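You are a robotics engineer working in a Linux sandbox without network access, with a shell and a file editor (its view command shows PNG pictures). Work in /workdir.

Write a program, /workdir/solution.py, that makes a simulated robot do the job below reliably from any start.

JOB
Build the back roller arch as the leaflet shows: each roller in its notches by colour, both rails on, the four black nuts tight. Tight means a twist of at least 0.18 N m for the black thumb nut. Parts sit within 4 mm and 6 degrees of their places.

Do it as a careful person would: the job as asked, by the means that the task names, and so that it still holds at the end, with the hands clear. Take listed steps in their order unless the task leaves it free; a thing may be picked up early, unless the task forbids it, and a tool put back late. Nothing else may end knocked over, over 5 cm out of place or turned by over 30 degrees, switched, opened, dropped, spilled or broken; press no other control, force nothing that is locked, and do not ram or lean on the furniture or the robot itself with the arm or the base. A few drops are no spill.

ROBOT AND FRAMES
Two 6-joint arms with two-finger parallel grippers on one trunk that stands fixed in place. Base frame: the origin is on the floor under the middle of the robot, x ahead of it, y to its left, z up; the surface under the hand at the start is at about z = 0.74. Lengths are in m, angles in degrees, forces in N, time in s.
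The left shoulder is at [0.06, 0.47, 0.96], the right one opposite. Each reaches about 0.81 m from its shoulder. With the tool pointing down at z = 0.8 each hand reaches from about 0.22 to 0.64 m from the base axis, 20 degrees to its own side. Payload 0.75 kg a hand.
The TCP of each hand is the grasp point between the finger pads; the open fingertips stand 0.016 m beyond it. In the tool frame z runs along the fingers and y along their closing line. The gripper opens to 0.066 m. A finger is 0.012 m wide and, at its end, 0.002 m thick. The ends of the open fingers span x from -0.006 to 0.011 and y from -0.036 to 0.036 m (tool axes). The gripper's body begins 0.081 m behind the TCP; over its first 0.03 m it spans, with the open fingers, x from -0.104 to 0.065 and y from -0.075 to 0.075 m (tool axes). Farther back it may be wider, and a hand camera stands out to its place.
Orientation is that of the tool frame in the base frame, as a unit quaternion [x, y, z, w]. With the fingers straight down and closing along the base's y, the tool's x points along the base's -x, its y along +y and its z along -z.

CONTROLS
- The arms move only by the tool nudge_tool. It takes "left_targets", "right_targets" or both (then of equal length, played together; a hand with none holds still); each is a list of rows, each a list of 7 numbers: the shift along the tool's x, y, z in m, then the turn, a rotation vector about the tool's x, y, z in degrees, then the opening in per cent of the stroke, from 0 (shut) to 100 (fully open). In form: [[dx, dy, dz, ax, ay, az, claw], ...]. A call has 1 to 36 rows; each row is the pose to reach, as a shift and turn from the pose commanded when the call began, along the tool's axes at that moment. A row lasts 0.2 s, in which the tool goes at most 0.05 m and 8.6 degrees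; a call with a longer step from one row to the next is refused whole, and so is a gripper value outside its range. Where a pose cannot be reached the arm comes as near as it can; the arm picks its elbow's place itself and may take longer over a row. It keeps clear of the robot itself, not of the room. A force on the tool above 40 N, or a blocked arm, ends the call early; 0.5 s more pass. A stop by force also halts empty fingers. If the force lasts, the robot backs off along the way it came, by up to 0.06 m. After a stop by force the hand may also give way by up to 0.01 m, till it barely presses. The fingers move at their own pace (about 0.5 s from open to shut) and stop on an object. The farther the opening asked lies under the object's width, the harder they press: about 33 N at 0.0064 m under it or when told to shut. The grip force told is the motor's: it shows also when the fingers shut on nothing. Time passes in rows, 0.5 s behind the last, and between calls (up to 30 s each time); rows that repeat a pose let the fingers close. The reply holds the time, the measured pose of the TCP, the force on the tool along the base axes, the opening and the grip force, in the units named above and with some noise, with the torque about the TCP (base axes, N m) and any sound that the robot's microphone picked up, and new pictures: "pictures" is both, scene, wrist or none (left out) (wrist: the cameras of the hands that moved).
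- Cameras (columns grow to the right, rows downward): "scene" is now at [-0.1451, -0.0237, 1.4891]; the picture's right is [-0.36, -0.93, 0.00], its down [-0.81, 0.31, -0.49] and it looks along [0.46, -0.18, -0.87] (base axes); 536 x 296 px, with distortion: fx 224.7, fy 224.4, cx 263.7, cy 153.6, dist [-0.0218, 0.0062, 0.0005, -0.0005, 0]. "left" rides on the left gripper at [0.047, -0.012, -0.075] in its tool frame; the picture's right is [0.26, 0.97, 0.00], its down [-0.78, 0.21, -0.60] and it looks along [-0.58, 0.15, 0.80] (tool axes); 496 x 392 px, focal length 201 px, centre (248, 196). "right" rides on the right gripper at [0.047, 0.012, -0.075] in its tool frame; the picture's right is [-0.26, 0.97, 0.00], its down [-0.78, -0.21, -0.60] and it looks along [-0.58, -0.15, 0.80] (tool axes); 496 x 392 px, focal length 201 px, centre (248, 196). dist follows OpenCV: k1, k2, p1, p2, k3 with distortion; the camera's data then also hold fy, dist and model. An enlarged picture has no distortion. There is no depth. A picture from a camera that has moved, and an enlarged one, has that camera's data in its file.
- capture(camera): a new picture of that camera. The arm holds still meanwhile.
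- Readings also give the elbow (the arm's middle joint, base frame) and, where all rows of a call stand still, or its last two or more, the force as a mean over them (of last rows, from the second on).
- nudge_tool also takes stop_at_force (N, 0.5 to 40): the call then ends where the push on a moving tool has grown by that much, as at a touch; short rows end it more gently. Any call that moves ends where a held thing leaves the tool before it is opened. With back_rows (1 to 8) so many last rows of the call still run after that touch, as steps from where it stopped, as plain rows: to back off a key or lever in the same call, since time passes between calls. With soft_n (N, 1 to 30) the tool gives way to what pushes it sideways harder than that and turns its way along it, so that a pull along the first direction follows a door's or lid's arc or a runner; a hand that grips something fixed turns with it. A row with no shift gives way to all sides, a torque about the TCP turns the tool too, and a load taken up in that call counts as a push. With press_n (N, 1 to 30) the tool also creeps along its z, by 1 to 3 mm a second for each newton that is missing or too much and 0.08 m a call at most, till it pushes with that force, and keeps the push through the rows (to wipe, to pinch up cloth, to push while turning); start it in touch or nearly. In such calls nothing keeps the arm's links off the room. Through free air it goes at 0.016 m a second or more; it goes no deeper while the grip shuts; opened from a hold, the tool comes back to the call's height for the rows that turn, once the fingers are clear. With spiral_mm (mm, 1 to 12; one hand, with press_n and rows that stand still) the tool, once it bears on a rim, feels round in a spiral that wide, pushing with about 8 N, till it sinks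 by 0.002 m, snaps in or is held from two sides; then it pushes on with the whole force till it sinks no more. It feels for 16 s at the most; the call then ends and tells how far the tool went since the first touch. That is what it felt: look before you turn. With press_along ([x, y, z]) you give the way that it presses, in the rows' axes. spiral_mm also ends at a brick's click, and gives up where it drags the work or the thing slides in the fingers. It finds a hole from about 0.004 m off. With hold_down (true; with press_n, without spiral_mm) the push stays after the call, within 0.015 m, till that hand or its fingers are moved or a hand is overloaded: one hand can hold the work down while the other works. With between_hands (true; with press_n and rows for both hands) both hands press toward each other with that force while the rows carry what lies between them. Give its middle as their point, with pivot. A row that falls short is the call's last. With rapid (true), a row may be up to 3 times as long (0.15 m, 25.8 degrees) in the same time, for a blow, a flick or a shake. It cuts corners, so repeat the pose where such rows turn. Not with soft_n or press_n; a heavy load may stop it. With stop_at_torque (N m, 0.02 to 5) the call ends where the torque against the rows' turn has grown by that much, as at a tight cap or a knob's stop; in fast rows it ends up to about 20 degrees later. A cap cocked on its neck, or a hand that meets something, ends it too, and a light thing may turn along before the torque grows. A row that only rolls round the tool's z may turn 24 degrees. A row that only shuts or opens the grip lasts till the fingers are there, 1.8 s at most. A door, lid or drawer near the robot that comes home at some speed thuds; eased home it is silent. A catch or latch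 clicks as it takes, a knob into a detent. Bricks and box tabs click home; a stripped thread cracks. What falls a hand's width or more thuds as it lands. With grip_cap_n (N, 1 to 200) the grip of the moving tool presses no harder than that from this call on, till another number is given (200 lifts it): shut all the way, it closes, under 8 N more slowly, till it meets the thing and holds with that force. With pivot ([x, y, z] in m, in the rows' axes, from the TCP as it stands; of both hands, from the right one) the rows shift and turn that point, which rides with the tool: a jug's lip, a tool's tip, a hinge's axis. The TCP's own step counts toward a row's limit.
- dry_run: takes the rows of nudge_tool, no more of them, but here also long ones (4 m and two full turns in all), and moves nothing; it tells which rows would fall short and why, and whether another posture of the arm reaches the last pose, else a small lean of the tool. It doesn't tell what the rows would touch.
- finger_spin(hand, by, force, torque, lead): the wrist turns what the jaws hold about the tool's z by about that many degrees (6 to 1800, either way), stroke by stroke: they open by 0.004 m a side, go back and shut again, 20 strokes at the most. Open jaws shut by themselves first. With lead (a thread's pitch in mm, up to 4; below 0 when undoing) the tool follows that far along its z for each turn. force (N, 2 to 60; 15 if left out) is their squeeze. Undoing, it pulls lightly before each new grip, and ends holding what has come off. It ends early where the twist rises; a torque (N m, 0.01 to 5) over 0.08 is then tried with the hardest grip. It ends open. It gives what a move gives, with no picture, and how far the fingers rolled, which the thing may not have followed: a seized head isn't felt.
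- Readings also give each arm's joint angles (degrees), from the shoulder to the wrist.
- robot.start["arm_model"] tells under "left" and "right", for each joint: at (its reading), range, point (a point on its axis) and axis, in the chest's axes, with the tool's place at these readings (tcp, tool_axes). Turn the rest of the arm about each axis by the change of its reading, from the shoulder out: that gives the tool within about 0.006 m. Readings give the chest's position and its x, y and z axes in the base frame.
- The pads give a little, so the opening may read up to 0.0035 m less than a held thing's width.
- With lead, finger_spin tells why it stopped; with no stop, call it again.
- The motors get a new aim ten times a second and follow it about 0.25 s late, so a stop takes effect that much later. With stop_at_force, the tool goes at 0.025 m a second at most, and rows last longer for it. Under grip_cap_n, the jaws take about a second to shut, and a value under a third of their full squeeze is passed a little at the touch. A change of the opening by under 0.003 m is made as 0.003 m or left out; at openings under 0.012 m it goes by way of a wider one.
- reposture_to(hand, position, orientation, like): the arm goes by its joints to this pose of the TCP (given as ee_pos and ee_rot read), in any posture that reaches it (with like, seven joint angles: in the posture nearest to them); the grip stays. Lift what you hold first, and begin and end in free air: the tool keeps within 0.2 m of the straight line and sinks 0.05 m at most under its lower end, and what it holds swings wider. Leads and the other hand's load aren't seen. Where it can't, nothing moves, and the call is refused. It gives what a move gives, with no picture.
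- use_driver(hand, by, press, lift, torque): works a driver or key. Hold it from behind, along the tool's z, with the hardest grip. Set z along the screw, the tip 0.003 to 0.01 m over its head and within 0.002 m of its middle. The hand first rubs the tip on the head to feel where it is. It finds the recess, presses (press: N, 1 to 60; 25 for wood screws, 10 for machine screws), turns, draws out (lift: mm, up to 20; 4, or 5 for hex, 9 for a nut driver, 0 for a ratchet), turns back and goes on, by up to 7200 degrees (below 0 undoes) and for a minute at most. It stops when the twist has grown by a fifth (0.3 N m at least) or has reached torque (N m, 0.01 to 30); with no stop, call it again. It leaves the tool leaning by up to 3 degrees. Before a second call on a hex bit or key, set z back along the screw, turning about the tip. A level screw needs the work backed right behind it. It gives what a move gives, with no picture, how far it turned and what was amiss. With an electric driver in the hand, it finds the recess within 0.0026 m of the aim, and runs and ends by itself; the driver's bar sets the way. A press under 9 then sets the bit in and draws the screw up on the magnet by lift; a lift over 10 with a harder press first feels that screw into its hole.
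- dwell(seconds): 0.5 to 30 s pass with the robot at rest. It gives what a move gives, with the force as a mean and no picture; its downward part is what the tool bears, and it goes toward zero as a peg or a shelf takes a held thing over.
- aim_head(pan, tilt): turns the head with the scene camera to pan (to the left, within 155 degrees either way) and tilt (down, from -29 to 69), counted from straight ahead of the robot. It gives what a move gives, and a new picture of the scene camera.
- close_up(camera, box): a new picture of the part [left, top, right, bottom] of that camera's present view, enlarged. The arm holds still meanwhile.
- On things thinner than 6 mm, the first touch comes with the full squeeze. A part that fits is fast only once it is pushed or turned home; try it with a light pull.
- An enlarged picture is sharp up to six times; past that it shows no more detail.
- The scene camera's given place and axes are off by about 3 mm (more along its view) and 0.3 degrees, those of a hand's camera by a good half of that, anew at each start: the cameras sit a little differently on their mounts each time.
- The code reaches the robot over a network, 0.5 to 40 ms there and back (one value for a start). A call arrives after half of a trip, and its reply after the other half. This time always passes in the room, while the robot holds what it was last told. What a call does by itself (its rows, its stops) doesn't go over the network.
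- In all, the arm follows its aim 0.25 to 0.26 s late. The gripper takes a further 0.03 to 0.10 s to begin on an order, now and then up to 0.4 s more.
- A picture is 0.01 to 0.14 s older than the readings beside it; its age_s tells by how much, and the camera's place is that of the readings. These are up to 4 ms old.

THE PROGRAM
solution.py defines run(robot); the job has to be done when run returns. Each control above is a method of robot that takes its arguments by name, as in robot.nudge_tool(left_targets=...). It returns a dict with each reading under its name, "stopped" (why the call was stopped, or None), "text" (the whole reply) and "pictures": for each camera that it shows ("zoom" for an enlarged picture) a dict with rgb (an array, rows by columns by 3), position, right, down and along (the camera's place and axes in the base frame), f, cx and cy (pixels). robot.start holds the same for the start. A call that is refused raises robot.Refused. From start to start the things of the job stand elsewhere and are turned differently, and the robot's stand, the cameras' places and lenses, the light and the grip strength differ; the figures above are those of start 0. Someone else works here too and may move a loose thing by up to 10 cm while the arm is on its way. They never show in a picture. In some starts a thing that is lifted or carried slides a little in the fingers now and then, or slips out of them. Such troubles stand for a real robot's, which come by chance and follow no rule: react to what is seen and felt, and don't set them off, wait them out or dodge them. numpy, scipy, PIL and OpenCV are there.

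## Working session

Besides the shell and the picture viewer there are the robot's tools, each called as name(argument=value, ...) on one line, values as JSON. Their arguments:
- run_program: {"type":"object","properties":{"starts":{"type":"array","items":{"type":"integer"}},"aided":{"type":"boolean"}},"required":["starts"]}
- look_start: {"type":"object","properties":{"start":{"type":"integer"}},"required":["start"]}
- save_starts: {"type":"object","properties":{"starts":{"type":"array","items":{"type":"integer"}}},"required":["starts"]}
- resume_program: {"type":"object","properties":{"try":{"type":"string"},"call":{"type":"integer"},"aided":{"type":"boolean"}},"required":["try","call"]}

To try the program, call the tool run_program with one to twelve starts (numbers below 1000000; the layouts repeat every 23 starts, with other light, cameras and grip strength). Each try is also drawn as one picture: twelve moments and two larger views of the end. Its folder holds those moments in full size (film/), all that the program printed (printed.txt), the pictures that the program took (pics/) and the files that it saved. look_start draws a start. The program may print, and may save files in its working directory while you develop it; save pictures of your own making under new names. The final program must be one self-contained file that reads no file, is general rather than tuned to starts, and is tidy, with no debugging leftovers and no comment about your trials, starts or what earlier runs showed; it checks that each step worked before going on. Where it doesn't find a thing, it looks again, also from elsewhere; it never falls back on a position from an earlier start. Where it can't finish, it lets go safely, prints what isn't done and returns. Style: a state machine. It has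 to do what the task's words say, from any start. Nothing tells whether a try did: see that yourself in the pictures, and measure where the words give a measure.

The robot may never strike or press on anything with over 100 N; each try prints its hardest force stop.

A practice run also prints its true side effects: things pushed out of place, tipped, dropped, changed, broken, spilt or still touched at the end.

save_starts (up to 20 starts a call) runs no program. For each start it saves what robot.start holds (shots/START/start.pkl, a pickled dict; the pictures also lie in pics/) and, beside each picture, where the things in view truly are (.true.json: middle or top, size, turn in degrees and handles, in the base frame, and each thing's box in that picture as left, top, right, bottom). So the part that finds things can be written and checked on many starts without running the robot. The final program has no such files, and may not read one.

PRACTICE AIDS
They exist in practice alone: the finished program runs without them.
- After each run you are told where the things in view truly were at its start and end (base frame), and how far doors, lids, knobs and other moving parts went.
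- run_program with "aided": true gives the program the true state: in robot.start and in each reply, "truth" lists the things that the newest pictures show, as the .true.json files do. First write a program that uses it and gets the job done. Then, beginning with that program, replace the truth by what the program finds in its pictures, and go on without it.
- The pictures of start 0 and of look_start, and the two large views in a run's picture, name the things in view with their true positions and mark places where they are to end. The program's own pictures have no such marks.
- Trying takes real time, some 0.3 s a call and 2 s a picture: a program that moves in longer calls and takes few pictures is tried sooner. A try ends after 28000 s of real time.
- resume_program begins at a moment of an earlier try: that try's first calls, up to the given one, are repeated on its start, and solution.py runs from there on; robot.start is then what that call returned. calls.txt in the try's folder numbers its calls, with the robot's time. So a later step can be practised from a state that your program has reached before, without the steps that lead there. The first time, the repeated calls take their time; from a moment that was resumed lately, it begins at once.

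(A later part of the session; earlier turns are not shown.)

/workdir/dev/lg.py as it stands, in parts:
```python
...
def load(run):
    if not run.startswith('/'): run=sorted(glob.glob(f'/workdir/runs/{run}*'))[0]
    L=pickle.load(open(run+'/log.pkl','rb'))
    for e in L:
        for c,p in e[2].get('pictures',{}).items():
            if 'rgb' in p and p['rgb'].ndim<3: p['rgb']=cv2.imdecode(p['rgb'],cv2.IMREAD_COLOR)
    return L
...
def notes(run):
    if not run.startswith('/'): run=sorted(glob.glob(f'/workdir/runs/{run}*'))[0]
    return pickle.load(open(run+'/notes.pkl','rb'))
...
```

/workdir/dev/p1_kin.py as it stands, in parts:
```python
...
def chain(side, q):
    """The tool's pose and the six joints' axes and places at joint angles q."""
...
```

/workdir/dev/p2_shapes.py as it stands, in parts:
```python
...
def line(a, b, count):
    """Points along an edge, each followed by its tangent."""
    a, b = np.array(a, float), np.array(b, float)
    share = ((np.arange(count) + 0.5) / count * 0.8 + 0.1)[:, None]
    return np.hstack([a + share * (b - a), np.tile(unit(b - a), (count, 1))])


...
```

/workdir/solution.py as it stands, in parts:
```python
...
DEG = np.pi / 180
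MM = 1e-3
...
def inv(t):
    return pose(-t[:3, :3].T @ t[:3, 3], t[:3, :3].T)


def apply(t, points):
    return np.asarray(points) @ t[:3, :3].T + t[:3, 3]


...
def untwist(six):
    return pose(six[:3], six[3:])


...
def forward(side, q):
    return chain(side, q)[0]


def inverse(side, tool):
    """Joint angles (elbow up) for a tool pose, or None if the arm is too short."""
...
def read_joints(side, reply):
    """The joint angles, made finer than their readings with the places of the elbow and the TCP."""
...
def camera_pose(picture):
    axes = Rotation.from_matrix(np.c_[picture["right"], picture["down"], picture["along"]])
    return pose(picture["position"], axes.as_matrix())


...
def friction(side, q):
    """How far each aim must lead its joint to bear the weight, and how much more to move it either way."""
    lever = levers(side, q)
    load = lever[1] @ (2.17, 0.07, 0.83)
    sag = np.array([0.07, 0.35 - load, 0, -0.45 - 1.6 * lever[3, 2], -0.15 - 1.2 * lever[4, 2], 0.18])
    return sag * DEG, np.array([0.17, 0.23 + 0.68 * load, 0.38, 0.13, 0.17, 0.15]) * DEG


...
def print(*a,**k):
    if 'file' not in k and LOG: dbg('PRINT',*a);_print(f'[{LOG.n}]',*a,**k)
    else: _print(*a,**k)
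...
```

View /workdir/v/a.png

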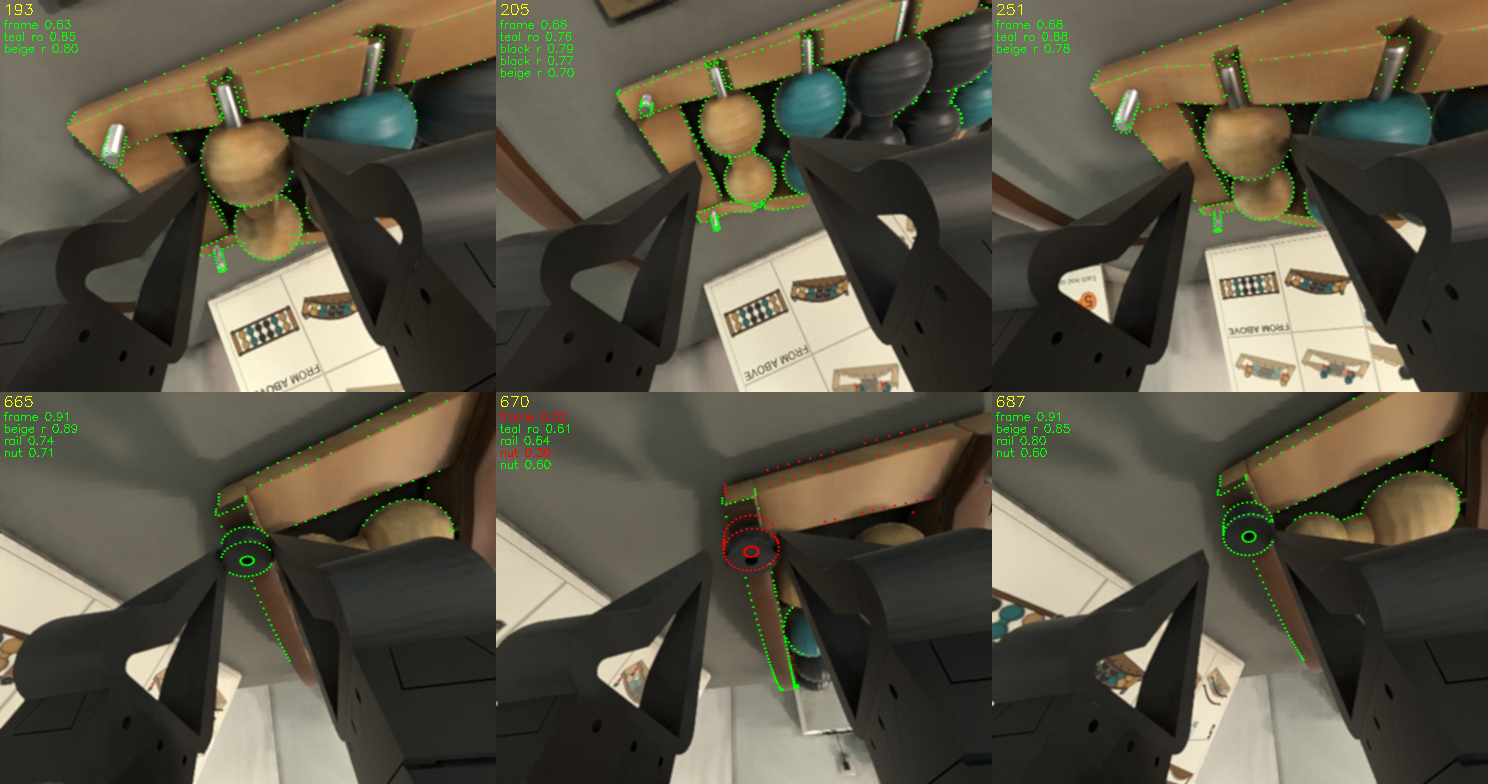

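```bash
cd /workdir/dev; cat > /tmp/q.py <<'E'
import sys;sys.path.insert(0,'/workdir');sys.path.insert(0,'/workdir/dev')
from lg import *
import solution as S
np.set_printoptions(suppress=True,linewidth=200,precision=1)
L=load('017_start6');N=notes('017_start6')
st=L[0][2]
mount=S.inv(S.forward('right',S.read_joints('right',st)))@S.camera_pose(st['pictures']['right'])
for n in N:
    if n[1] in (662,665,670,682,685,687,711,713):
        if n[0]=='fit' and n[2] in('frame','nut','rail'):
            rel=S.inv(S.PINCH)@mount@n[8]
            print(n[1],n[2],round(n[3],2),n[4],'d',n[6],'sd',n[7],*(['knob in pinch',S.apply(rel,(0,0,.01))*1000] if n[2]=='nut' and n[1]!=682 else []))
        elif n[0]=='track' and n[2]=='frame': print('   TRACK',n[1:])
E
python3 /tmp/q.py; grep -n "regrip" ../runs/017_start6/dbg.txt | cut -c1-170 | awk 'NR<=40'
```

```text
662 frame 0.92 45 d [-0.1  0.2 -0.1  0.   0.   0. ] sd [0.1 0.3 0.3 0.1 0.1 0.1]
662 rail 0.89 20 d [-0.1  0.3 -0.  -0.3 -0.   0.1] sd [0.3 0.4 0.3 0.4 0.1 0.1]
662 rail 0.75 40 d [ 0.  -0.2 -0.  -0.1  0.   0.1] sd [0.2 0.3 0.3 0.3 0.1 0.1]
662 frame 0.92 45 d [-0.2  0.3  0.1 -0.   0.   0.1] sd [0.1 0.4 0.3 0.1 0.1 0.1]
662 rail 0.74 40 d [ 0.  -0.2 -0.  -0.   0.   0.2] sd [0.2 0.4 0.4 0.3 0.1 0.1]
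662 rail 0.9 20 d [-0.1  0.3  0.  -0.3 -0.   0.1] sd [0.3 0.4 0.3 0.4 0.1 0.1]
   TRACK (662, 'frame', np.float64(0.8425338508830342), array([-0.1,  0.1,  0. ,  0. ,  0. ,  0.1]), 'loose')
662 nut 0.81 60 d [-0.  0. -0.  0.  0.  0.] sd [0.1 0.3 0.2 0.4 0.4 1.5] knob in pinch [-0.6 -0.1  2.8]
662 nut 0.81 60 d [-0.   0.2  0.1  0.2  0.  -0. ] sd [0.2 0.5 0.4 0.7 0.7 1.7] knob in pinch [-0.5 -0.1  2.7]
662 nut 0.81 60 d [-0.1  0.1  0.   0.2  0.1 -0. ] sd [0.2 0.5 0.4 0.8 1.  2.8] knob in pinch [-0.6 -0.2  2.8]
665 frame 0.82 43 d [-0.3  0.2 -0.3  0.   0.  -0.1] sd [0.1 0.3 0.3 0.1 0.1 0.1]
665 rail 0.76 32 d [ 0.3  0.4 -0.1 -0.   0.  -0.1] sd [0.3 0.3 0.3 0.3 0.1 0.1]
665 frame 0.91 42 d [-0.6  1.1  0.1 -0.   0.  -0.3] sd [0.2 0.4 0.3 0.1 0.1 0.1]
665 rail 0.74 32 d [-0.6 -0.5 -0.1  0.  -0.   0.1] sd [0.3 0.4 0.4 0.3 0.1 0.1]
   TRACK (665, 'frame', np.float64(0.8118393934207472), array([-0.1,  0.1,  0. ,  0. ,  0. , -0. ]), 'loose')
665 nut 0.62 60 d [-0.  -0.  -0.1  0.2 -0.  -0. ] sd [0.1 0.3 0.2 0.4 0.4 1.5] knob in pinch [-0.6 -0.1  2.9]
665 nut 0.71 60 d [ 0.1  0.8  0.3  3.9 -0.5 -0. ] sd [0.2 0.5 0.4 0.8 0.7 1.7] knob in pinch [-0.6 -0.1  2.6]
665 nut 0.71 60 d [ 0.1  0.5  0.   4.  -1.3 -0.1] sd [0.3 0.6 0.5 0.9 1.  2.8] knob in pinch [-0.7 -0.2  2.9]
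670 frame 0.86 40 d [-0.  -0.5  0.5 -0.1 -0.   0.1] sd [0.2 0.4 0.4 0.1 0.1 0.1]
670 rail 0.86 15 d [-0.  -0.2 -0.1  0.1 -0.   0. ] sd [0.3 0.5 0.4 0.4 0.1 0.2]
670 rail 0.61 115 d [-0.1 -0.5  0.6 -0.2 -0.  -0.1] sd [0.4 0.2 0.3 0.3 0.1 0.1]
670 nut 0.58 86 d [ 0.3 -0.1  0.9  0.1  0.1  0.1] sd [0.2 0.1 0.3 0.3 0.3 0.3] knob in pinch [-0.3  3.7  0.9]
670 nut 0.6 12 d [-0.1 -0.9 -0.1  0.   0.  -0.1] sd [0.3 0.4 0.4 0.3 0.3 0.3] knob in pinch [-317.4    1.9   91.5]
670 rail 0.64 116 d [-4.1 -1.   0.9 -0.2 -0.  -0.1] sd [0.3 0.3 0.5 0.3 0.1 0.1]
670 nut 0.3 80 d [ 0.2  1.   0.1 -0.  -0.  -0.1] sd [0.3 0.1 0.4 0.3 0.3 0.3] knob in pinch [3.9 4.9 0.6]
670 frame 0.32 41 d [ 1.8  0.1  0.   0.  -0.  -0.2] sd [0.2 0.4 0.4 0.1 0.1 0.1]
   TRACK (670, 'frame', np.float64(0.6488071121526008), array([-0.1, -0.3, -0. , -0. ,  0. , -0.1]), 'loose')
682 frame 0.78 186 d [ 0.1  0.  -0.  -0.   0.  -0. ] sd [0.1 0.2 0.1 0.  0.  0.1]
682 rail 0.83 195 d [-0.   0.6 -0.1 -0.4 -0.  -0. ] sd [0.2 0.3 0.2 0.3 0.1 0.1]
682 rail 0.91 153 d [-0.3 -0.6  0.1  0.2 -0.  -0. ] sd [0.3 0.3 0.2 0.3 0.1 0.1]
682 nut 0.79 88 d [ 0.  -0.   0.1 -0.   0.   0. ] sd [0.1 0.3 0.3 0.3 0.3 0.3]
682 nut 0.8 89 d [-0.1  0.1 -0.4 -0.  -0.1  0. ] sd [0.1 0.3 0.3 0.3 0.3 0.3]
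682 rail 0.91 155 d [-0.6 -0.9 -0.   0.  -0.  -0.1] sd [0.3 0.4 0.2 0.3 0.1 0.1]
682 frame 0.78 186 d [ 0.6  0.8 -0.  -0.   0.  -0. ] sd [0.1 0.2 0.1 0.  0.  0.1]
682 rail 0.83 195 d [-0.1  0.6 -0.1 -0.4 -0.   0.1] sd [0.2 0.3 0.2 0.3 0.1 0.1]
682 nut 0.8 89 d [-0.1  0.2 -0.4 -0.  -0.1  0. ] sd [0.1 0.3 0.3 0.3 0.3 0.3]
682 nut 0.79 88 d [ 0.1 -0.2  0.1 -0.   0.   0. ] sd [0.1 0.3 0.3 0.3 0.3 0.3]
   TRACK (682, 'frame', np.float64(0.7986322946157636), array([ 0., -0.,  0., -0.,  0., -0.]), 'loose')
682 nut 0.77 87 d [ 0.3  0.1 -0.  -0.  -0.   0. ] sd [0.2 0.4 0.4 0.4 0.3 1. ]
682 nut 0.77 87 d [ 0.5  0.1 -0.   0.  -0.   0. ] sd [0.3 0.4 0.4 0.4 0.3 1. ]
685 frame 0.86 42 d [ 0.4 -0.7  0.8 -0.1 -0.   0. ] sd [0.1 0.2 0.3 0.1 0.1 0.1]
685 rail 0.76 30 d [-0.   0.1 -0.2 -0.5 -0.   0.1] sd [0.2 0.4 0.3 0.3 0.1 0.1]
685 rail 0.81 48 d [-0.4 -0.2 -0.1 -0.2 -0.   0.1] sd [0.3 0.3 0.3 0.3 0.1 0.1]
685 nut 0.52 85 d [ 0.1  0.2  0.2 -0.1 -0.  -0. ] sd [0.1 0.1 0.3 0.3 0.3 0.3] knob in pinch [10.3  4.2 30.6]
685 nut 0.52 85 d [ 0.9 -0.4  0.3 -0.  -0.   0.1] sd [0.3 0.1 0.5 0.3 0.3 1. ] knob in pinch [10.1  4.3 31.3]
685 rail 0.81 49 d [-0.5 -0.8 -0.1 -0.  -0.   0.1] sd [0.3 0.4 0.6 0.4 0.1 0.1]
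685 frame 0.79 50 d [ 0.1 -0.5  0.  -0.   0.  -0.2] sd [0.1 0.3 0.3 0.1 0.1 0.1]
685 rail 0.77 30 d [-0.1  0.1 -0.1 -0.5 -0.   0.1] sd [0.2 0.4 0.3 0.3 0.1 0.1]
   TRACK (685, 'frame', np.float64(0.714572256925014), array([ 0.1, -0.1, -0. , -0. , -0. ,  0. ]), 'loose')
687 frame 0.9 36 d [-0.1  0.2 -0.2  0.   0.   0. ] sd [0.1 0.3 0.3 0.1 0.1 0.1]
687 rail 0.79 40 d [-0.6 -0.4 -0.1 -0.1 -0.   0.2] sd [0.3 0.3 0.3 0.3 0.1 0.1]
687 nut 0.6 75 d [ 0.  -0.1 -0.   0.1 -0.   0. ] sd [0.2 0.1 0.3 0.3 0.3 0.3] knob in pinch [ 6.5  6.8 10.8]
687 nut 0.6 76 d [ 0.3 -0.3 -0.6  0.1 -0.   0.1] sd [0.3 0.2 0.4 0.3 0.3 1. ] knob in pinch [ 6.3  6.7 11.2]
687 rail 0.8 40 d [-0.8  0.  -0.2  0.  -0.   0.3] sd [0.3 0.5 0.5 0.4 0.1 0.1]
687 frame 0.91 39 d [ 0.3 -0.3 -0.1  0.   0.  -0.1] sd [0.1 0.3 0.3 0.1 0.1 0.1]
   TRACK (687, 'frame', np.float64(0.7481206941122585), array([-0., -0., -0.,  0., -0.,  0.]), 'loose')
711 frame 0.9 35 d [ 0.3 -0.6  0.9 -0.1 -0.   0.1] sd [0.1 0.3 0.3 0.1 0.1 0.1]
711 rail 0.91 14 d [-0.1 -0.1 -0.  -0.1 -0.   0.1] sd [0.5 0.4 0.4 0.3 0.1 0.1]
711 rail 0.7 34 d [-0.4 -0.5  0.1  0.  -0.   0.1] sd [0.3 0.3 0.4 0.3 0.1 0.1]
711 nut 0.35 86 d [-0.2 -0.1 -1.1  0.1 -0.2 -0. ] sd [0.2 0.2 0.4 0.3 0.3 0.3] knob in pinch [ 9.7  1.  27.8]
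711 nut 0.59 86 d [ 2.9 -2.7  2.7 -0.2 -0.   0.5] sd [0.3 0.2 0.5 0.3 0.3 1. ] knob in pinch [ 5.9  0.2 25.9]
711 frame 0.65 37 d [-0.8 -0.5 -0.5  0.   0.  -0.2] sd [0.1 0.4 0.3 0.1 0.1 0.2]
711 rail 0.65 35 d [ 0.1 -0.6  0.2  0.4 -0.  -0.3] sd [0.4 0.4 0.4 0.4 0.1 0.1]
711 rail 0.92 14 d [-0.2  0.3  0.   0.1  0.  -0.2] sd [0.4 0.4 0.4 0.3 0.1 0.2]
   TRACK (711, 'frame', np.float64(0.6735023946691475), array([ 0.3,  1. , -0. ,  0. , -0. ,  1. ]), 'loose')
713 frame 0.83 36 d [ 0.   0.2 -0.3  0.   0.  -0.2] sd [0.1 0.3 0.3 0.1 0.1 0.1]
713 rail 0.7 36 d [-0.1 -0.4  0.1  0.2 -0.  -0.1] sd [0.3 0.4 0.4 0.3 0.1 0.1]
713 nut 0.7 86 d [ 0.4  0.3  1.9 -0.1  0.1  0. ] sd [0.2 0.1 0.2 0.3 0.3 0.3] knob in pinch [2.  0.  0.9]
713 nut 0.7 86 d [ 1.   0.6  1.1  0.   0.  -0.1] sd [0.3 0.2 0.3 0.3 0.3 1. ] knob in pinch [ 1.3 -0.1  1.8]
713 rail 0.68 36 d [-0.1 -0.9 -0.1 -0.  -0.  -0.3] sd [0.3 0.5 0.5 0.4 0.1 0.2]
713 frame 0.82 36 d [-1.3  0.8 -0.5  0.   0.   0.1] sd [0.2 0.4 0.3 0.1 0.1 0.1]
   TRACK (713, 'frame', np.float64(0.7444774055247848), array([-0. ,  0.3, -0. ,  0. , -0. , -0.2]), 'loose')
167:[468 t817] NutFit.regrip [0.81 0.78] [ 0.1  -0.06  5.28] off [-1.6 -0.3 -3.6 -0.  -0.2 -0. ] 24.60 frame [543.1  -9.5  90.9]
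168:[478 t840] NutFit.regrip [0.78 0.8 ] [ 0.   -0.    5.42] off [-2.4 -0.8 -0.8 -0.2 -0.2 -0.1] 24.90 frame [542.8  -9.9  90.9]
169:[485 t859] NutFit.regrip [0.8  0.81] [-0.02 -0.01  5.28] off [ 0.4  0.1  1.2 -0.1  0.1  0.4] 24.10 frame [542.3  -9.8  91.1]
172:[493 t869] NutFit.regrip [0.81 0.82] [-0.01  0.05  5.4 ] off [-0.2  0.4 -1.2 -0.2 -0.3 -0.1] 24.40 frame [541.9  -9.7  91.2]
175:[499 t876] NutFit.regrip [0.82 0.8 ] [0.01 0.   5.56] off [-0.2 -0.3 -0.5  0.1 -0.4 -0.3] 24.90 frame [541.6  -9.6  91.4]
176:[507 t895] NutFit.regrip [0.8 0.8] [-0.09  0.01  5.11] off [ 1.7  1.6 -0.4 -0.4  0.3 -0.3] 24.40 frame [541.2  -9.4  91.5]
177:[514 t916] NutFit.regrip [0.8  0.81] [-0.01  0.    4.64] off [-0.9  0.2 -0.7  0.   0.  -0.2] 24.60 frame [540.5  -9.1  91.7]
178:[520 t936] NutFit.regrip [0.81 0.81] [-0.02  0.05  4.55] off [1.8 0.1 3.9 0.  0.  0.1] 24.60 frame [539.7  -9.1  91.8]
179:[527 t954] NutFit.regrip [0.81 0.82] [-0.03  0.04  4.2 ] off [0.7 0.2 0.4 0.1 0.1 0. ] 24.40 frame [538.6  -8.6  92.1]
180:[533 t973] NutFit.regrip [0.82 0.82] [0.04 0.02 4.03] off [-0.9 -0.3 -1.6  0.2 -0.1 -0.1] 24.90 frame [538.5  -8.3  92.4]
181:[543 t997] NutFit.regrip [0.82 0.82] [-0.06  0.03  3.67] off [-1.3 -0.4 -2.2  0.1 -0.2  0.1] 24.60 frame [538.1  -8.4  92.3]
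182:[549 t1013] NutFit.regrip [0.82 0.8 ] [0.   0.01 3.23] off [ 0.5  0.4  0.6 -0.3  0.2  0.2] 24.40 frame [538.4  -8.4  92.3]
183:[555 t1033] NutFit.regrip [0.8  0.79] [0.09 0.1  2.86] off [ 0.9  0.3  1.9 -0.   0.1  0.2] 24.90 frame [538.4  -8.4  92.4]
184:[561 t1052] NutFit.regrip [0.79 0.81] [0.12 0.09 2.34] off [ 0.1  0.1  0.9 -0.1  0.1 -0.1] 24.40 frame [538.2  -8.   92.6]
185:[569 t1072] NutFit.regrip [0.81 0.76] [0.05 0.14 1.75] off [-0.3  0.3 -0.2 -0.1  0.1 -0.2] 24.60 frame [537.3  -7.7  92.9]
186:[577 t1095] NutFit.regrip [0.76 0.79] [0.15 0.1  1.67] off [ 0.1  0.  -1.  -0.   0.  -0.2] 24.90 frame [536.9  -7.7  93. ]
187:[585 t1119] NutFit.regrip [0.79 0.81] [0.1  0.03 1.28] off [ 0.5  0.1  1.1  0.1  0.1 -0.1] 24.40 frame [537.2  -7.8  93. ]
188:[593 t1140] NutFit.regrip [0.81 0.77] [0.   0.08 0.76] off [ 0.2  0.6 -0.8 -0.2  0.1 -0.3] 24.60 frame [536.9  -7.5  93.1]
189:[600 t1160] NutFit.regrip [0.77 0.79] [0.16 0.12 0.73] off [ 0.5 -0.2  1.  -0.   0.1 -0. ] 24.60 frame [536.5  -7.4  93.2]
190:[607 t1179] NutFit.regrip [0.79 0.81] [0.1  0.06 0.24] off [-0.4  0.3 -1.7 -0.1  0.1 -0.1] 24.40 frame [536.5  -7.5  93.3]
191:[613 t1200] NutFit.regrip [0.81 0.76] [ 0.1   0.07 -0.09] off [-1.1 -0.2 -0.1  0.1  0.1  0. ] 24.90 frame [536.   -7.2  93.4]
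194:[620 t1220] NutFit.regrip [0.76 0.77] [ 0.1   0.08 -0.27] off [ 0.2  0.4 -1.   0.  -0.  -0.2] 24.90 frame [535.4  -7.1  93.6]
220:[718 t1393] NutFit.regrip [0.67 0.74] [0.41 0.16 3.95] off [-2.3  0.3 -3.9 -0.   0.   0.1] 24.40 frame [540.3  -6.8  97.1]
221:[728 t1418] NutFit.regrip [0.74 0.73] [0.13 0.1  4.3 ] off [ 1.2  0.2  0.2 -0.1  0.2  0.1] 24.40 frame [540.   -7.1  96.7]
222:[738 t1439] NutFit.regrip [0.73 0.72] [0.15 0.05 4.53] off [ 1.9  0.1  3.7 -0.   0.2  0.5] 24.90 frame [539.8  -7.3  96.6]
223:[745 t1456] NutFit.regrip [0.72 0.74] [0.14 0.06 4.29] off [-1.2 -0.1 -1.3  0.1 -0.2 -0.1] 24.40 frame [539.5  -7.5  96.2]
224:[752 t1475] NutFit.regrip [0.74 0.71] [0.15 0.09 4.17] off [0.8 0.4 0.5 0.1 0.1 0.2] 24.40 frame [539.3  -7.6  96.2]
225:[760 t1493] NutFit.regrip [0.71 0.73] [-0.03  0.12  3.77] off [ 0.6  0.5  0.2 -0.  -0.1 -0. ] 24.90 frame [538.9  -7.6  96. ]
226:[767 t1510] NutFit.regrip [0.73 0.75] [0.12 0.   3.49] off [ 0.7  0.3  0.6  0.1  0.  -0. ] 24.40 frame [538.6  -7.9  95.9]
227:[777 t1532] NutFit.regrip [0.75 0.75] [-0.01  0.1   3.23] off [1.7 0.2 0.7 0.2 0.1 0.2] 24.40 frame [538.1  -8.3  95.7]
228:[783 t1548] NutFit.regrip [0.75 0.74] [ 0.03 -0.01  2.82] off [ 0.7 -0.4  0.   0.2  0.1 -0. ] 24.90 frame [538.   -8.7  95.6]
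229:[793 t1570] NutFit.regrip [0.74 0.75] [ 0.1  -0.08  2.53] off [-3.2 -1.6 -4.4  0.2 -0.3 -0.3] 24.40 frame [538.5  -8.5  95.9]
230:[803 t1593] NutFit.regrip [0.75 0.72] [0.01 0.02 2.19] off [ 0.7  0.6  2.4 -0.   0.2  0.2] 24.60 frame [538.6  -9.   95.9]
231:[811 t1614] NutFit.regrip [0.72 0.77] [0.11 0.07 1.88] off [-0.3 -0.1 -1.8  0.1 -0.1  0.3] 24.90 frame [537.5  -9.4  95.5]
232:[817 t1632] NutFit.regrip [0.77 0.75] [0.08 0.02 1.59] off [-1.  -0.7 -1.1  0.1  0.   0.1] 24.40 frame [537.3  -9.7  95.5]
233:[824 t1648] NutFit.regrip [0.75 0.73] [0.01 0.05 1.4 ] off [ 1.  -0.   1.1  0.  -0.1  0.5] 24.60 frame [537.4  -9.8  95.4]
234:[832 t1666] NutFit.regrip [0.73 0.71] [0.06 0.04 1.29] off [ 1.   0.3  1.4  0.   0.1 -0.3] 24.90 frame [537.1  -9.8  95.4]
235:[842 t1688] NutFit.regrip [0.71 0.76] [0.01 0.09 0.87] off [ 1.5  0.1  2.1 -0.1  0.   0.1] 24.40 frame [536.2 -10.2  95.1]
236:[849 t1707] NutFit.regrip [0.76 0.73] [-0.02  0.03  0.58] off [ 0.  -0.4  0.9  0.  -0.1  0.1] 24.60 frame [535.8 -10.4  95. ]
237:[857 t1724] NutFit.regrip [0.73 0.73] [ 0.05 -0.01  0.23] off [ 0.3  0.2  1.2 -0.1  0.  -0. ] 24.90 frame [535.3 -10.7  95. ]
```

```bash
cd /workdir/dev; cat > ctl.py <<'E'
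import sys;sys.path.insert(0,'/workdir');sys.path.insert(0,'/workdir/dev')
import pickle,glob,numpy as np
import solution as S
from solution import DEG,MM
np.set_printoptions(suppress=True,linewidth=200,precision=2)
def raw(run): return pickle.load(open(sorted(glob.glob(f'/workdir/runs/{run}*'))[0]+'/log.pkl','rb'))
def calls(L,side):
    "index, aims (joint rows), q before, q after, stopped, claw, gap"
    q=S.read_joints(side,L[0][2]);aim=S.forward(side,q);out=[]
    for i,(name,kw,r) in enumerate(L):
        if side+'_targets' in kw and name=='nudge_tool':
            aims=[aim@S.untwist(np.array(row[:6])*[1,1,1,DEG,DEG,DEG]) for row in kw[side+'_targets']]
            q1=S.read_joints(side,r)
            out.append(dict(i=i,a0=S.inverse(side,aim),aims=[S.inverse(side,a) for a in aims],q0=q,q=q1,stopped=r['stopped'],claw=kw[side+'_targets'][-1][6],gap=r[side+'_finger_gap'],aim=aims[-1],F=r[side+'_contact_force']))
            aim=S.forward(side,q1) if r['stopped'] else aims[-1];q=q1
    return out
E
cat > /tmp/q.py <<'E'
from ctl import *
import matplotlib;matplotlib.use('Agg');import matplotlib.pyplot as plt
fig,ax=plt.subplots(6,2,figsize=(19,11))
L=raw('017_start6')
print(L[666][2]['text'][:900])
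for c,side in enumerate(('left','right')):
    C=[x for x in calls(L,side) if x['aims'][-1] is not None]
    R=np.array([(x['aims'][-1]-x['q']-S.friction(side,x['q'])[0])/DEG for x in C])
    for j in range(6):
        ax[j,c].plot(R[:,j],'.',ms=3);ax[j,c].set_ylim(-3,3);ax[j,c].grid()
        for k,x in enumerate(C):
            if x['stopped']: ax[j,c].axvline(k,c='r',lw=.6)
plt.tight_layout();plt.savefig('/workdir/v/a.png',dpi=80)
E
PYTHONPATH=. python3 /tmp/q.py
```

```text
Traceback (most recent call last):
  File "/tmp/q.py", line 1, in <module>
    from ctl import *
  File "/workdir/dev/ctl.py", line 3, in <module>
    import solution as S
  File "/workdir/solution.py", line 7, in <module>
    import cv2
ModuleNotFoundError: No module named 'cv2'
```

```bash
cd /workdir/dev; echo $PYTHONPATH; cp /tmp/q.py q.py; python3 q.py
```

```text
  File "/workdir/dev/q.py", line 2, in <module>
    import matplotlib;matplotlib.use('Agg');import matplotlib.pyplot as plt
    ^^^^^^^^^^^^^^^^^
ModuleNotFoundError: No module named 'matplotlib'
```

```bash
cd /workdir/dev; cat >> ctl.py <<'E'
import cv2
def plot(panels,cols=1,w=900,h=150,out='/workdir/v/a.png'):
    "panels: dict(title,series=[(x,y,col)],ylim,vlines)"
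    ims=[]
    for p in panels:
        im=np.full((h,w,3),255,np.uint8);xs=np.concatenate([np.asarray(s[0],float) for s in p['series']]);x0,x1=p.get('xlim',(xs.min(),xs.max()));y0,y1=p['ylim']
        X=lambda x:(30+(np.asarray(x,float)-x0)/(x1-x0+1e-9)*(w-40)).astype(int);Y=lambda y:(h-8-(np.clip(y,y0,y1)-y0)/(y1-y0)*(h-16)).astype(int)
        for t in p.get('ticks',np.linspace(y0,y1,5)):
            cv2.line(im,(30,int(Y(t))),(w,int(Y(t))),(210,210,210));cv2.putText(im,f'{t:g}',(0,int(Y(t))+4),0,0.35,(0,0,0))
        for v in p.get('vlines',[]): cv2.line(im,(int(X(v)),0),(int(X(v)),h),(0,0,255))
        for x,y,col in p['series']:
            for a,b in zip(X(x),Y(np.asarray(y,float))): cv2.circle(im,(int(a),int(b)),1,col,-1)
        cv2.putText(im,p.get('title','')+f' [{x0:.3g},{x1:.3g}]',(40,14),0,0.45,(0,0,0));ims.append(im)
    ims+=[np.full((h,w,3),255,np.uint8)]*(-len(ims)%cols)
    cv2.imwrite(out,np.vstack([np.hstack(ims[k:k+cols]) for k in range(0,len(ims),cols)]))
E
cat > q.py <<'E'
from ctl import *
L=raw('017_start6')
print(L[666][2]['text'][:700])
P={}
for c,side in enumerate(('left','right')):
    C=[x for x in calls(L,side) if x['aims'][-1] is not None]
    R=np.array([(x['aims'][-1]-x['q']-S.friction(side,x['q'])[0])/DEG for x in C])
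    for j in range(6): P[j,c]=dict(title=f'{side} J{j+1}',series=[(range(len(R)),R[:,j],(160,0,0))],ylim=(-2,2),vlines=[k for k,x in enumerate(C) if x['stopped']])
plot([P[k] for k in sorted(P)],2,w=800,h=130)
E
python3 q.py
```

```text
t: 1295.4
left_ee_pos: [0.2382, 0.4309, 1.058]
left_ee_rot: [0.08, 0.997, -0.015, 0.014]
left_contact_force: [0.7, 0.1, 0.8]
left_torque: [0.0, 0.01, 0.04]
left_finger_gap: 0.0353
left_finger_force: 0.0
left_joint angles: [10.6, -35.0, 0.0, 121.7, 1.5, 91.6, 1.5]
left_elbow: [-0.0611, 0.4929, 1.24]
right_ee_pos: [0.6016, -0.1707, 0.8021]
right_ee_rot: [-0.633, 0.748, 0.121, 0.159]
right_contact_force: [-6.9, -3.3, -3.4]
right_torque: [0.24, -0.16, -0.09]
right_finger_gap: 0.0244
right_finger_force: 32.7
right_joint angles: [23.1, 56.8, 0.0, 50.4, 21.3, 60.7, -66.0]
right_elbow: [0.3209, -0.3592, 1.075]
right joints allow a turn about the tool's z of: [240.0, -110.0]
chest position: [0.0002, 
```

View /workdir/v/a.png

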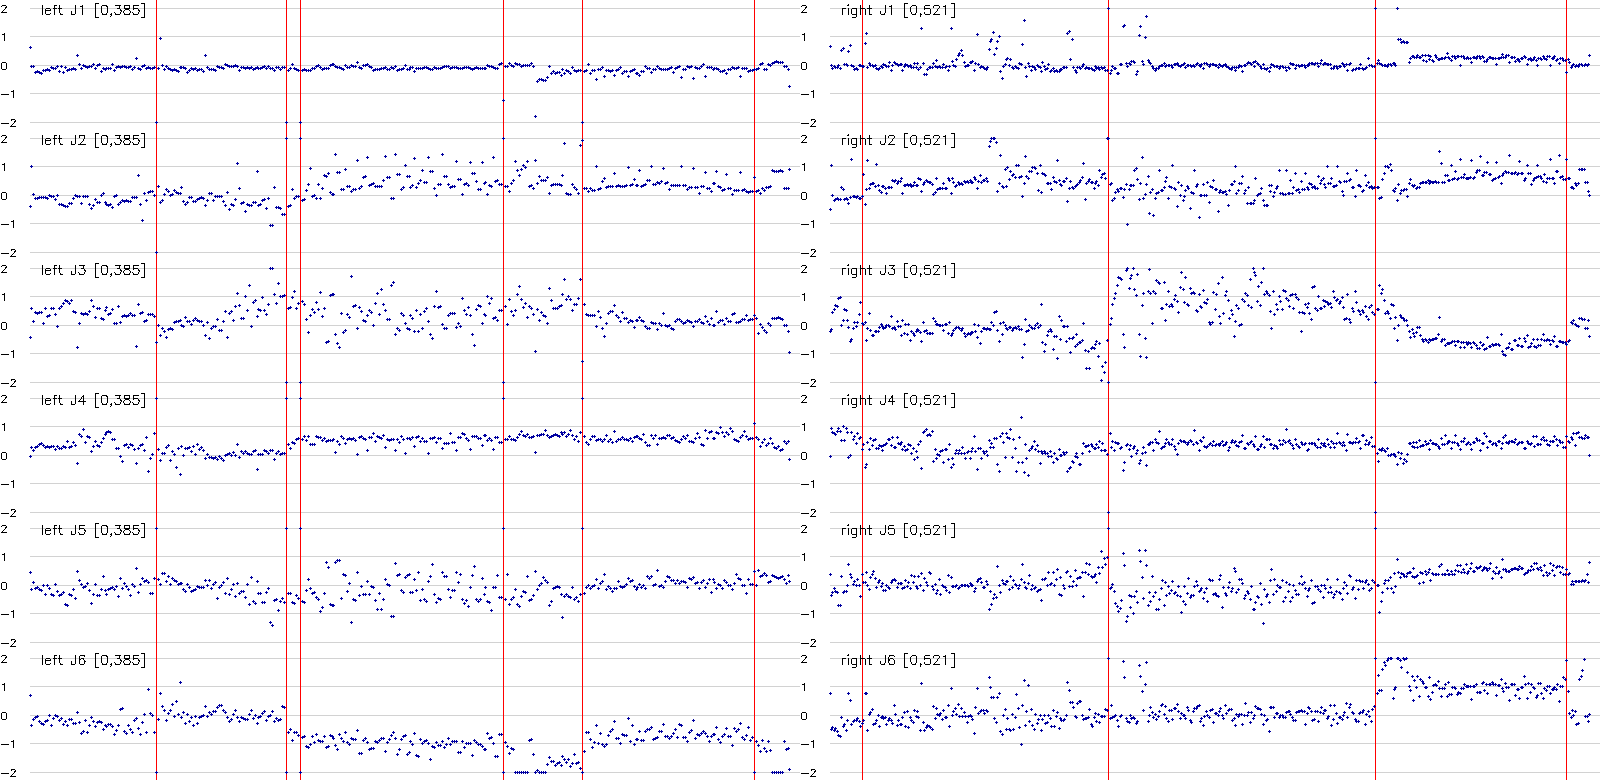

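```bash
cd /workdir/dev; cat > q.py <<'E'
from ctl import *
data=[]
for run in ['016_start1','016_start3','016_start6','016_start9','017_start1','017_start3','017_start6','017_start9','015_start26']:
    L=raw(run)
    for side in S.SIDES:
        seg=0
        for x in calls(L,side):
            x.update(run=run,side=side,seg=seg)
            if x['stopped']: seg+=1
            elif len(x['aims'])>=4 and all(a is not None for a in x['aims']): data.append(x)
pickle.dump(data,open('ctl.pkl','wb'));print(len(data))
# free-air, first segment
rows=[]
for x in data:
    if x['seg']>0: continue
    sag,band=S.friction(x['side'],x['q']);d=x['aims'][-2]-x['aims'][-1];way=np.sign(d)*(np.abs(d)>0.6*band)
    if np.abs(x['aims'][-3]-x['aims'][-2]).max()>1e-4: continue
    moved=(np.abs(x['q']-x['q0'])>0.4*DEG)&(way!=0)
    r=(x['aims'][-2]-x['q']-sag-band*way)/DEG
    rows.append((x,way,moved,r))
for run in sorted({x['run'] for x in data}):
  for side in S.SIDES:
    o=[];s=[]
    for j in range(6):
        sel=[(w[j],r[j]) for x,w,m,r in rows if x['run']==run and x['side']==side and m[j] and np.abs(r).max()<1.5]
        if len(sel)<8: continue
        A=np.c_[np.ones(len(sel)),[a for a,b in sel]];b=np.array([b for a,b in sel]);c=np.linalg.lstsq(A,b,rcond=None)[0];o.append(c);s.append(np.std(b-A@c))
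    if o: print(run,side[0],len(sel),'bias',np.array(o)[:,0],'band',np.array(o)[:,1],'sd',np.array(s))
E
python3 q.py
```

```text
3270
015_start26 r 147 bias [-0.16 -0.06  0.47 -0.14 -0.13 -0.03] band [ 0.01 -0.03 -0.36  0.05 -0.09  0.33] sd [0.18 0.28 0.3  0.22 0.26 0.38]
016_start1 l 54 bias [-0.17  0.2   0.33  0.06 -0.1   0.13] band [ 0.16 -0.07 -0.17 -0.1  -0.01  0.03] sd [0.56 0.23 0.41 0.28 0.32 0.36]
016_start1 r 64 bias [ 0.14  0.08  0.07  0.56 -0.01 -0.19] band [-0.1  -0.02 -0.04 -0.07  0.09 -0.08] sd [0.25 0.19 0.27 0.36 0.23 0.3 ]
016_start3 l 79 bias [-0.04 -0.06  0.42 -0.21 -0.27  0.03] band [-0.02  0.   -0.24 -0.08  0.09  0.07] sd [0.47 0.28 0.44 0.26 0.44 0.35]
016_start3 r 31 bias [ 0.23 -0.01  0.19  0.1  -0.06 -0.05] band [-0.2  -0.05 -0.06 -0.12  0.2  -0.03] sd [0.39 0.22 0.35 0.28 0.26 0.29]
016_start6 r 30 bias [ 0.29 -0.01  0.23  0.41  0.07 -0.08] band [ 0.11  0.18 -0.31  0.13  0.26  0.05] sd [0.17 0.16 0.34 0.41 0.18 0.4 ]
016_start9 l 7 bias [-0.12 -0.17] band [-0.14  0.35] sd [0.22 0.2 ]
016_start9 r 41 bias [ 0.08 -0.19  0.29  0.35 -0.25 -0.05] band [-0.05 -0.03  0.06 -0.02  0.16  0.09] sd [0.24 0.3  0.44 0.17 0.25 0.28]
017_start1 l 78 bias [-0.04  0.1   0.25 -0.1  -0.05  0.24] band [-0.09  0.02 -0.1  -0.12  0.1   0.03] sd [0.34 0.24 0.36 0.16 0.28 0.25]
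017_start1 r 29 bias [ 0.12 -0.05  0.25  0.75 -0.06 -0.19] band [-0.08 -0.07 -0.06 -0.05  0.23 -0.09] sd [0.22 0.22 0.34 0.21 0.26 0.25]
017_start3 l 103 bias [-0.08 -0.11  0.42 -0.09 -0.24 -0.09] band [-0.02  0.   -0.15 -0.02  0.07  0.1 ] sd [0.31 0.25 0.41 0.28 0.29 0.33]
017_start3 r 52 bias [-0.09 -0.11  0.32 -0.03 -0.08 -0.13] band [-0.12 -0.   -0.12 -0.06  0.13 -0.02] sd [0.24 0.21 0.36 0.18 0.29 0.17]
017_start6 l 19 bias [-0.16  0.34  0.41 -0.05 -0.11] band [ 0.02 -0.07 -0.09  0.23 -0.09] sd [0.15 0.35 0.29 0.26 0.4 ]
017_start6 r 9 bias [-0.06  0.15  0.01 -0.23] band [0.01 0.07 0.24 0.06] sd [0.21 0.34 0.26 0.41]
017_start9 r 53 bias [ 0.08 -0.3   0.37  0.42 -0.21 -0.01] band [ 0.09 -0.   -0.03 -0.05  0.17  0.07] sd [0.17 0.22 0.38 0.18 0.27 0.36]
```

```bash
cd /workdir/dev; cat > q.py <<'E'
from ctl import *
data=pickle.load(open('ctl.pkl','rb'))
# Cartesian miss of free moves in which all of J1,J2,J3,J5 moved, against the pose the play model predicts with the nominal friction
out=[]
for x in data:
    if x['seg']>0 or np.abs(x['aims'][-3]-x['aims'][-2]).max()>1e-4: continue
    sag,band=S.friction(x['side'],x['q']);d=x['aims'][-2]-x['aims'][-1];way=np.sign(d)*(np.abs(d)>0.6*band)
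    moved=(np.abs(x['q']-x['q0'])>0.4*DEG)&(way!=0)
    if not moved[[0,1,2,4]].all(): continue
    r=(x['aims'][-2]-x['q']-sag-band*way)
    out.append((x,way,r))
print(len(out))
for run in ['015_start26','017_start3']:
  for x,way,r in [o for o in out if o[0]['run']==run][:32]:
    T,ax,pl=S.chain(x['side'],x['q']);J=np.cross(ax,T[:3,3]-pl).T
    print(run[-3:],x['i'],x['side'][0],len(x['aims']),'q',(x['q']/DEG).round(0)[[1,2,4]],''.join('+0-'[int(1-w)] for w in way),r/DEG,'cart',(J@r*1000).round(1),'last step',((x['aims'][-4]-x['aims'][-5])/DEG)[:3].round(1) if len(x['aims'])>4 else '')
E
python3 q.py
```

```text
172
t26 1 l 26 q [-34. 121.  92.] --+0+- [ 0.46 -0.07 -0.64 -0.42  0.51  0.21] cart [ 0.1 -0.1  3.5] last step [-0.7 -0.8  0.7]
t26 62 l 34 q [-34. 121.  92.] --+-++ [ 0.82 -0.18 -0.38 -0.47  0.28  0.74] cart [-0.3 -1.   2.5] last step [-0.2 -0.8  0.4]
t26 2 r 28 q [-33. 121.  92.] --+0-- [ 0.9  -0.27 -0.43 -0.54  0.36  0.9 ] cart [-0.5  1.   3.1] last step [-0.8 -0.7  0.8]
t26 48 r 8 q [46. 73. 56.] -++0-- [-0.21 -0.25  0.16  0.16 -0.15 -0.14] cart [ 1.3 -1.1  1.7] last step [-0.1  0.1  0.1]
t26 273 r 18 q [57. 54. 57.] ++--++ [-0.28  0.22  1.08 -0.41 -0.76 -0.02] cart [-0.9 -4.7 -7.7] last step [ 0.1  0.5 -1. ]
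t26 276 r 19 q [58. 51. 59.] -+-++- [-0.31 -0.22  0.7   0.17 -0.5  -0.42] cart [ 0.7 -3.3 -1.1] last step [-0.2  1.  -2. ]
t26 337 r 30 q [57. 54. 57.] ++--++ [-0.2   0.12  1.28 -0.52 -0.73  0.43] cart [-1.8 -4.6 -7.7] last step [ 0.1  0.5 -1. ]
t26 340 r 19 q [58. 51. 59.] -+-++- [-0.27 -0.31  0.98  0.14 -0.69 -0.79] cart [ 0.1 -3.3 -1.8] last step [-0.2  1.  -2. ]
rt3 1 l 27 q [-33. 121.  92.] --+0-- [ 0.82 -0.28 -0.48 -0.33  0.44  0.33] cart [-0.7 -1.4  3.4] last step [-0.8 -0.7  0.7]
rt3 7 l 36 q [52. 47. 62.] ++-+-- [-0.03 -0.46  1.03  0.39 -0.68 -0.51] cart [-0.9  0.4 -0.2] last step [ 0.4  0.9 -0.8]
rt3 9 l 9 q [54. 50. 56.] -+++-- [-0.06 -0.29  0.73  0.14 -0.57 -0.24] cart [ 0.2  1.  -0.6] last step [-0.1  0.2  0.2]
rt3 27 l 36 q [-33. 120.  92.] --+-++ [ 0.87 -0.23 -0.48 -0.55  0.25  0.54] cart [-0.  -1.   3.2] last step [-0.3 -0.9  0.7]
rt3 100 l 32 q [-33. 121.  92.] --+-+- [ 0.5  -0.32 -0.26 -0.38  0.26  0.17] cart [-0.7 -0.2  2.4] last step [-0.4 -1.   0.7]
rt3 125 l 35 q [39. 71. 64.] +++--+ [-0.12  0.02  0.41  0.32 -0.22 -0.04] cart [-0.7  1.3 -2.4] last step [0.  0.7 0.7]
rt3 135 l 18 q [41. 74. 47.] ++++-- [-0.16 -0.05  0.01 -0.28 -0.08  0.12] cart [1.6 1.7 0.4] last step [0.  1.6 1. ]
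rt3 146 l 30 q [-34. 121.  92.] --+-+- [ 1.03 -0.17 -0.59 -0.59  0.32  0.66] cart [ 0.1 -1.3  3.5] last step [-0.4 -1.   0.6]
rt3 203 l 9 q [62. 40. 68.] -+-+-- [-0.25 -0.49  0.84  0.44 -0.28 -0.82] cart [0.  1.8 1.3] last step [-0.1  0.3 -0.4]
rt3 229 l 8 q [62. 38. 69.] +---++ [-0.15 -0.16  0.04  0.02  0.42 -0.35] cart [-0.4  1.6  1.3] last step [ 0.1 -0.1 -0.2]
rt3 258 l 5 q [63. 37. 70.] --++-- [-0.18 -0.25  0.48  0.22 -0.56 -0.64] cart [1.5 1.1 0.5] last step [-0.2 -0.2  0.8]
rt3 278 l 5 q [64. 35. 71.] ++--++ [-0.27 -0.43  1.06  0.18 -0.43 -0.7 ] cart [-0.   2.9 -1. ] last step [ 0.2  0.4 -0.4]
rt3 302 l 8 q [63. 43. 63.] -+++-- [-0.27 -0.43  0.56  0.1  -0.37 -0.46] cart [1.6 2.5 1.8] last step [-0.1  0.1  0.2]
rt3 330 l 34 q [29. 93. 51.] ++++-- [-0.12  0.07 -0.06 -0.09 -0.41 -0.21] cart [ 2.2  1.1 -0.4] last step [0.  0.9 1.2]
rt3 358 l 33 q [-34. 121.  92.] --+-++ [ 0.85 -0.28 -0.29 -0.45  0.16  0.79] cart [-0.4 -1.2  2.4] last step [-0.1 -0.7  0.3]
rt3 401 l 33 q [59. 48. 63.] -+-++- [-0.37  0.44  0.81 -0.26 -0.3  -0.54] cart [-1.5  5.9 -9.5] last step [-0.1  0.5 -1. ]
rt3 404 l 20 q [63. 36. 72.] ++--++ [-0.04  0.06  1.16 -0.16 -0.61  0.03] cart [-2.   2.3 -6.8] last step [ 0.1  1.  -1.9]
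rt3 408 l 33 q [63. 38. 72.] -+-++- [-0.3   0.19  1.35 -0.42 -0.81 -0.02] cart [-1.   5.8 -9.6] last step [-0.1  0.4 -0.9]
rt3 2 r 26 q [-33. 121.  92.] --+++- [ 0.51 -0.28 -0.47 -0.18  0.54  0.37] cart [-1.   0.9  3.4] last step [-0.7 -0.8  0.7]
rt3 54 r 33 q [-34. 121.  93.] --+0+- [ 0.43 -0.1  -0.49 -0.2   0.48  0.29] cart [-0.3  0.6  2.9] last step [-0.4 -1.   0.9]
rt3 112 r 21 q [46. 61. 57.] -++0-0 [ 0.1  -0.11  0.22  0.22 -0.54 -0.38] cart [-0.3  1.9  0.4] last step [-0.   0.7  0.7]
rt3 124 r 32 q [-34. 121.  93.] --+0+0 [ 0.59 -0.14 -0.55 -0.27  0.49  0.11] cart [-0.2  0.9  3.3] last step [-0.4 -1.   0.7]
rt3 147 r 35 q [40. 69. 66.] -++--0 [ 0.13  0.09  0.19  0.6  -0.27  0.03] cart [-2.8  1.4 -2.1] last step [-0.2  1.3  2.2]
rt3 156 r 19 q [41. 74. 48.] -++0-0 [ 0.08  0.02 -0.11 -0.17  0.04  0.3 ] cart [0.1 0.5 0.3] last step [-0.   1.6  1. ]
rt3 171 r 29 q [-34. 121.  93.] --+0+0 [ 0.94  0.13 -0.81 -0.47  0.65  0.73] cart [0.4 1.4 3.8] last step [-0.4 -1.   0.7]
rt3 316 r 16 q [ 13. 124.  34.] -++--0 [ 0.15  0.09 -0.01  0.45 -0.07 -0.19] cart [-1.5  1.  -0.9] last step [-0.   0.8  0.2]
rt3 327 r 31 q [  8. 121.  46.] -+-0+0 [-0.12  0.08 -0.2   0.21  0.34 -0.1 ] cart [0.2 0.2 0.5] last step [-0.2  0.3 -0.4]
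rt3 328 r 31 q [41. 74. 61.] -++0-0 [ 0.04 -0.17  0.21  0.25 -0.1  -0.25] cart [-0.9  0.8  0.7] last step [0.  0.4 0.2]
rt3 334 r 9 q [42. 77. 56.] -++0-0 [-0.17  0.03 -0.1   0.21 -0.14 -0.15] cart [ 1.6 -0.4  0.4] last step [-0.1  0.1  0.2]
rt3 347 r 9 q [44. 78. 53.] -++0-0 [-0.16 -0.01  0.17  0.57 -0.37 -0.64] cart [ 0.8  0.1 -0.2] last step [-0.1  0.1  0.1]
rt3 359 r 36 q [-33. 121.  93.] --+0+0 [ 0.36 -0.18 -0.58 -0.14  0.55  0.21] cart [-0.4  0.6  3.6] last step [-0.3 -0.9  0.6]
rt3 570 r 35 q [56. 46. 64.] -++0-0 [ 0.2  -0.05 -0.12 -0.22  0.18  0.04] cart [-0.5  1.5  1.1] last step [0.  0.3 0.4]
```

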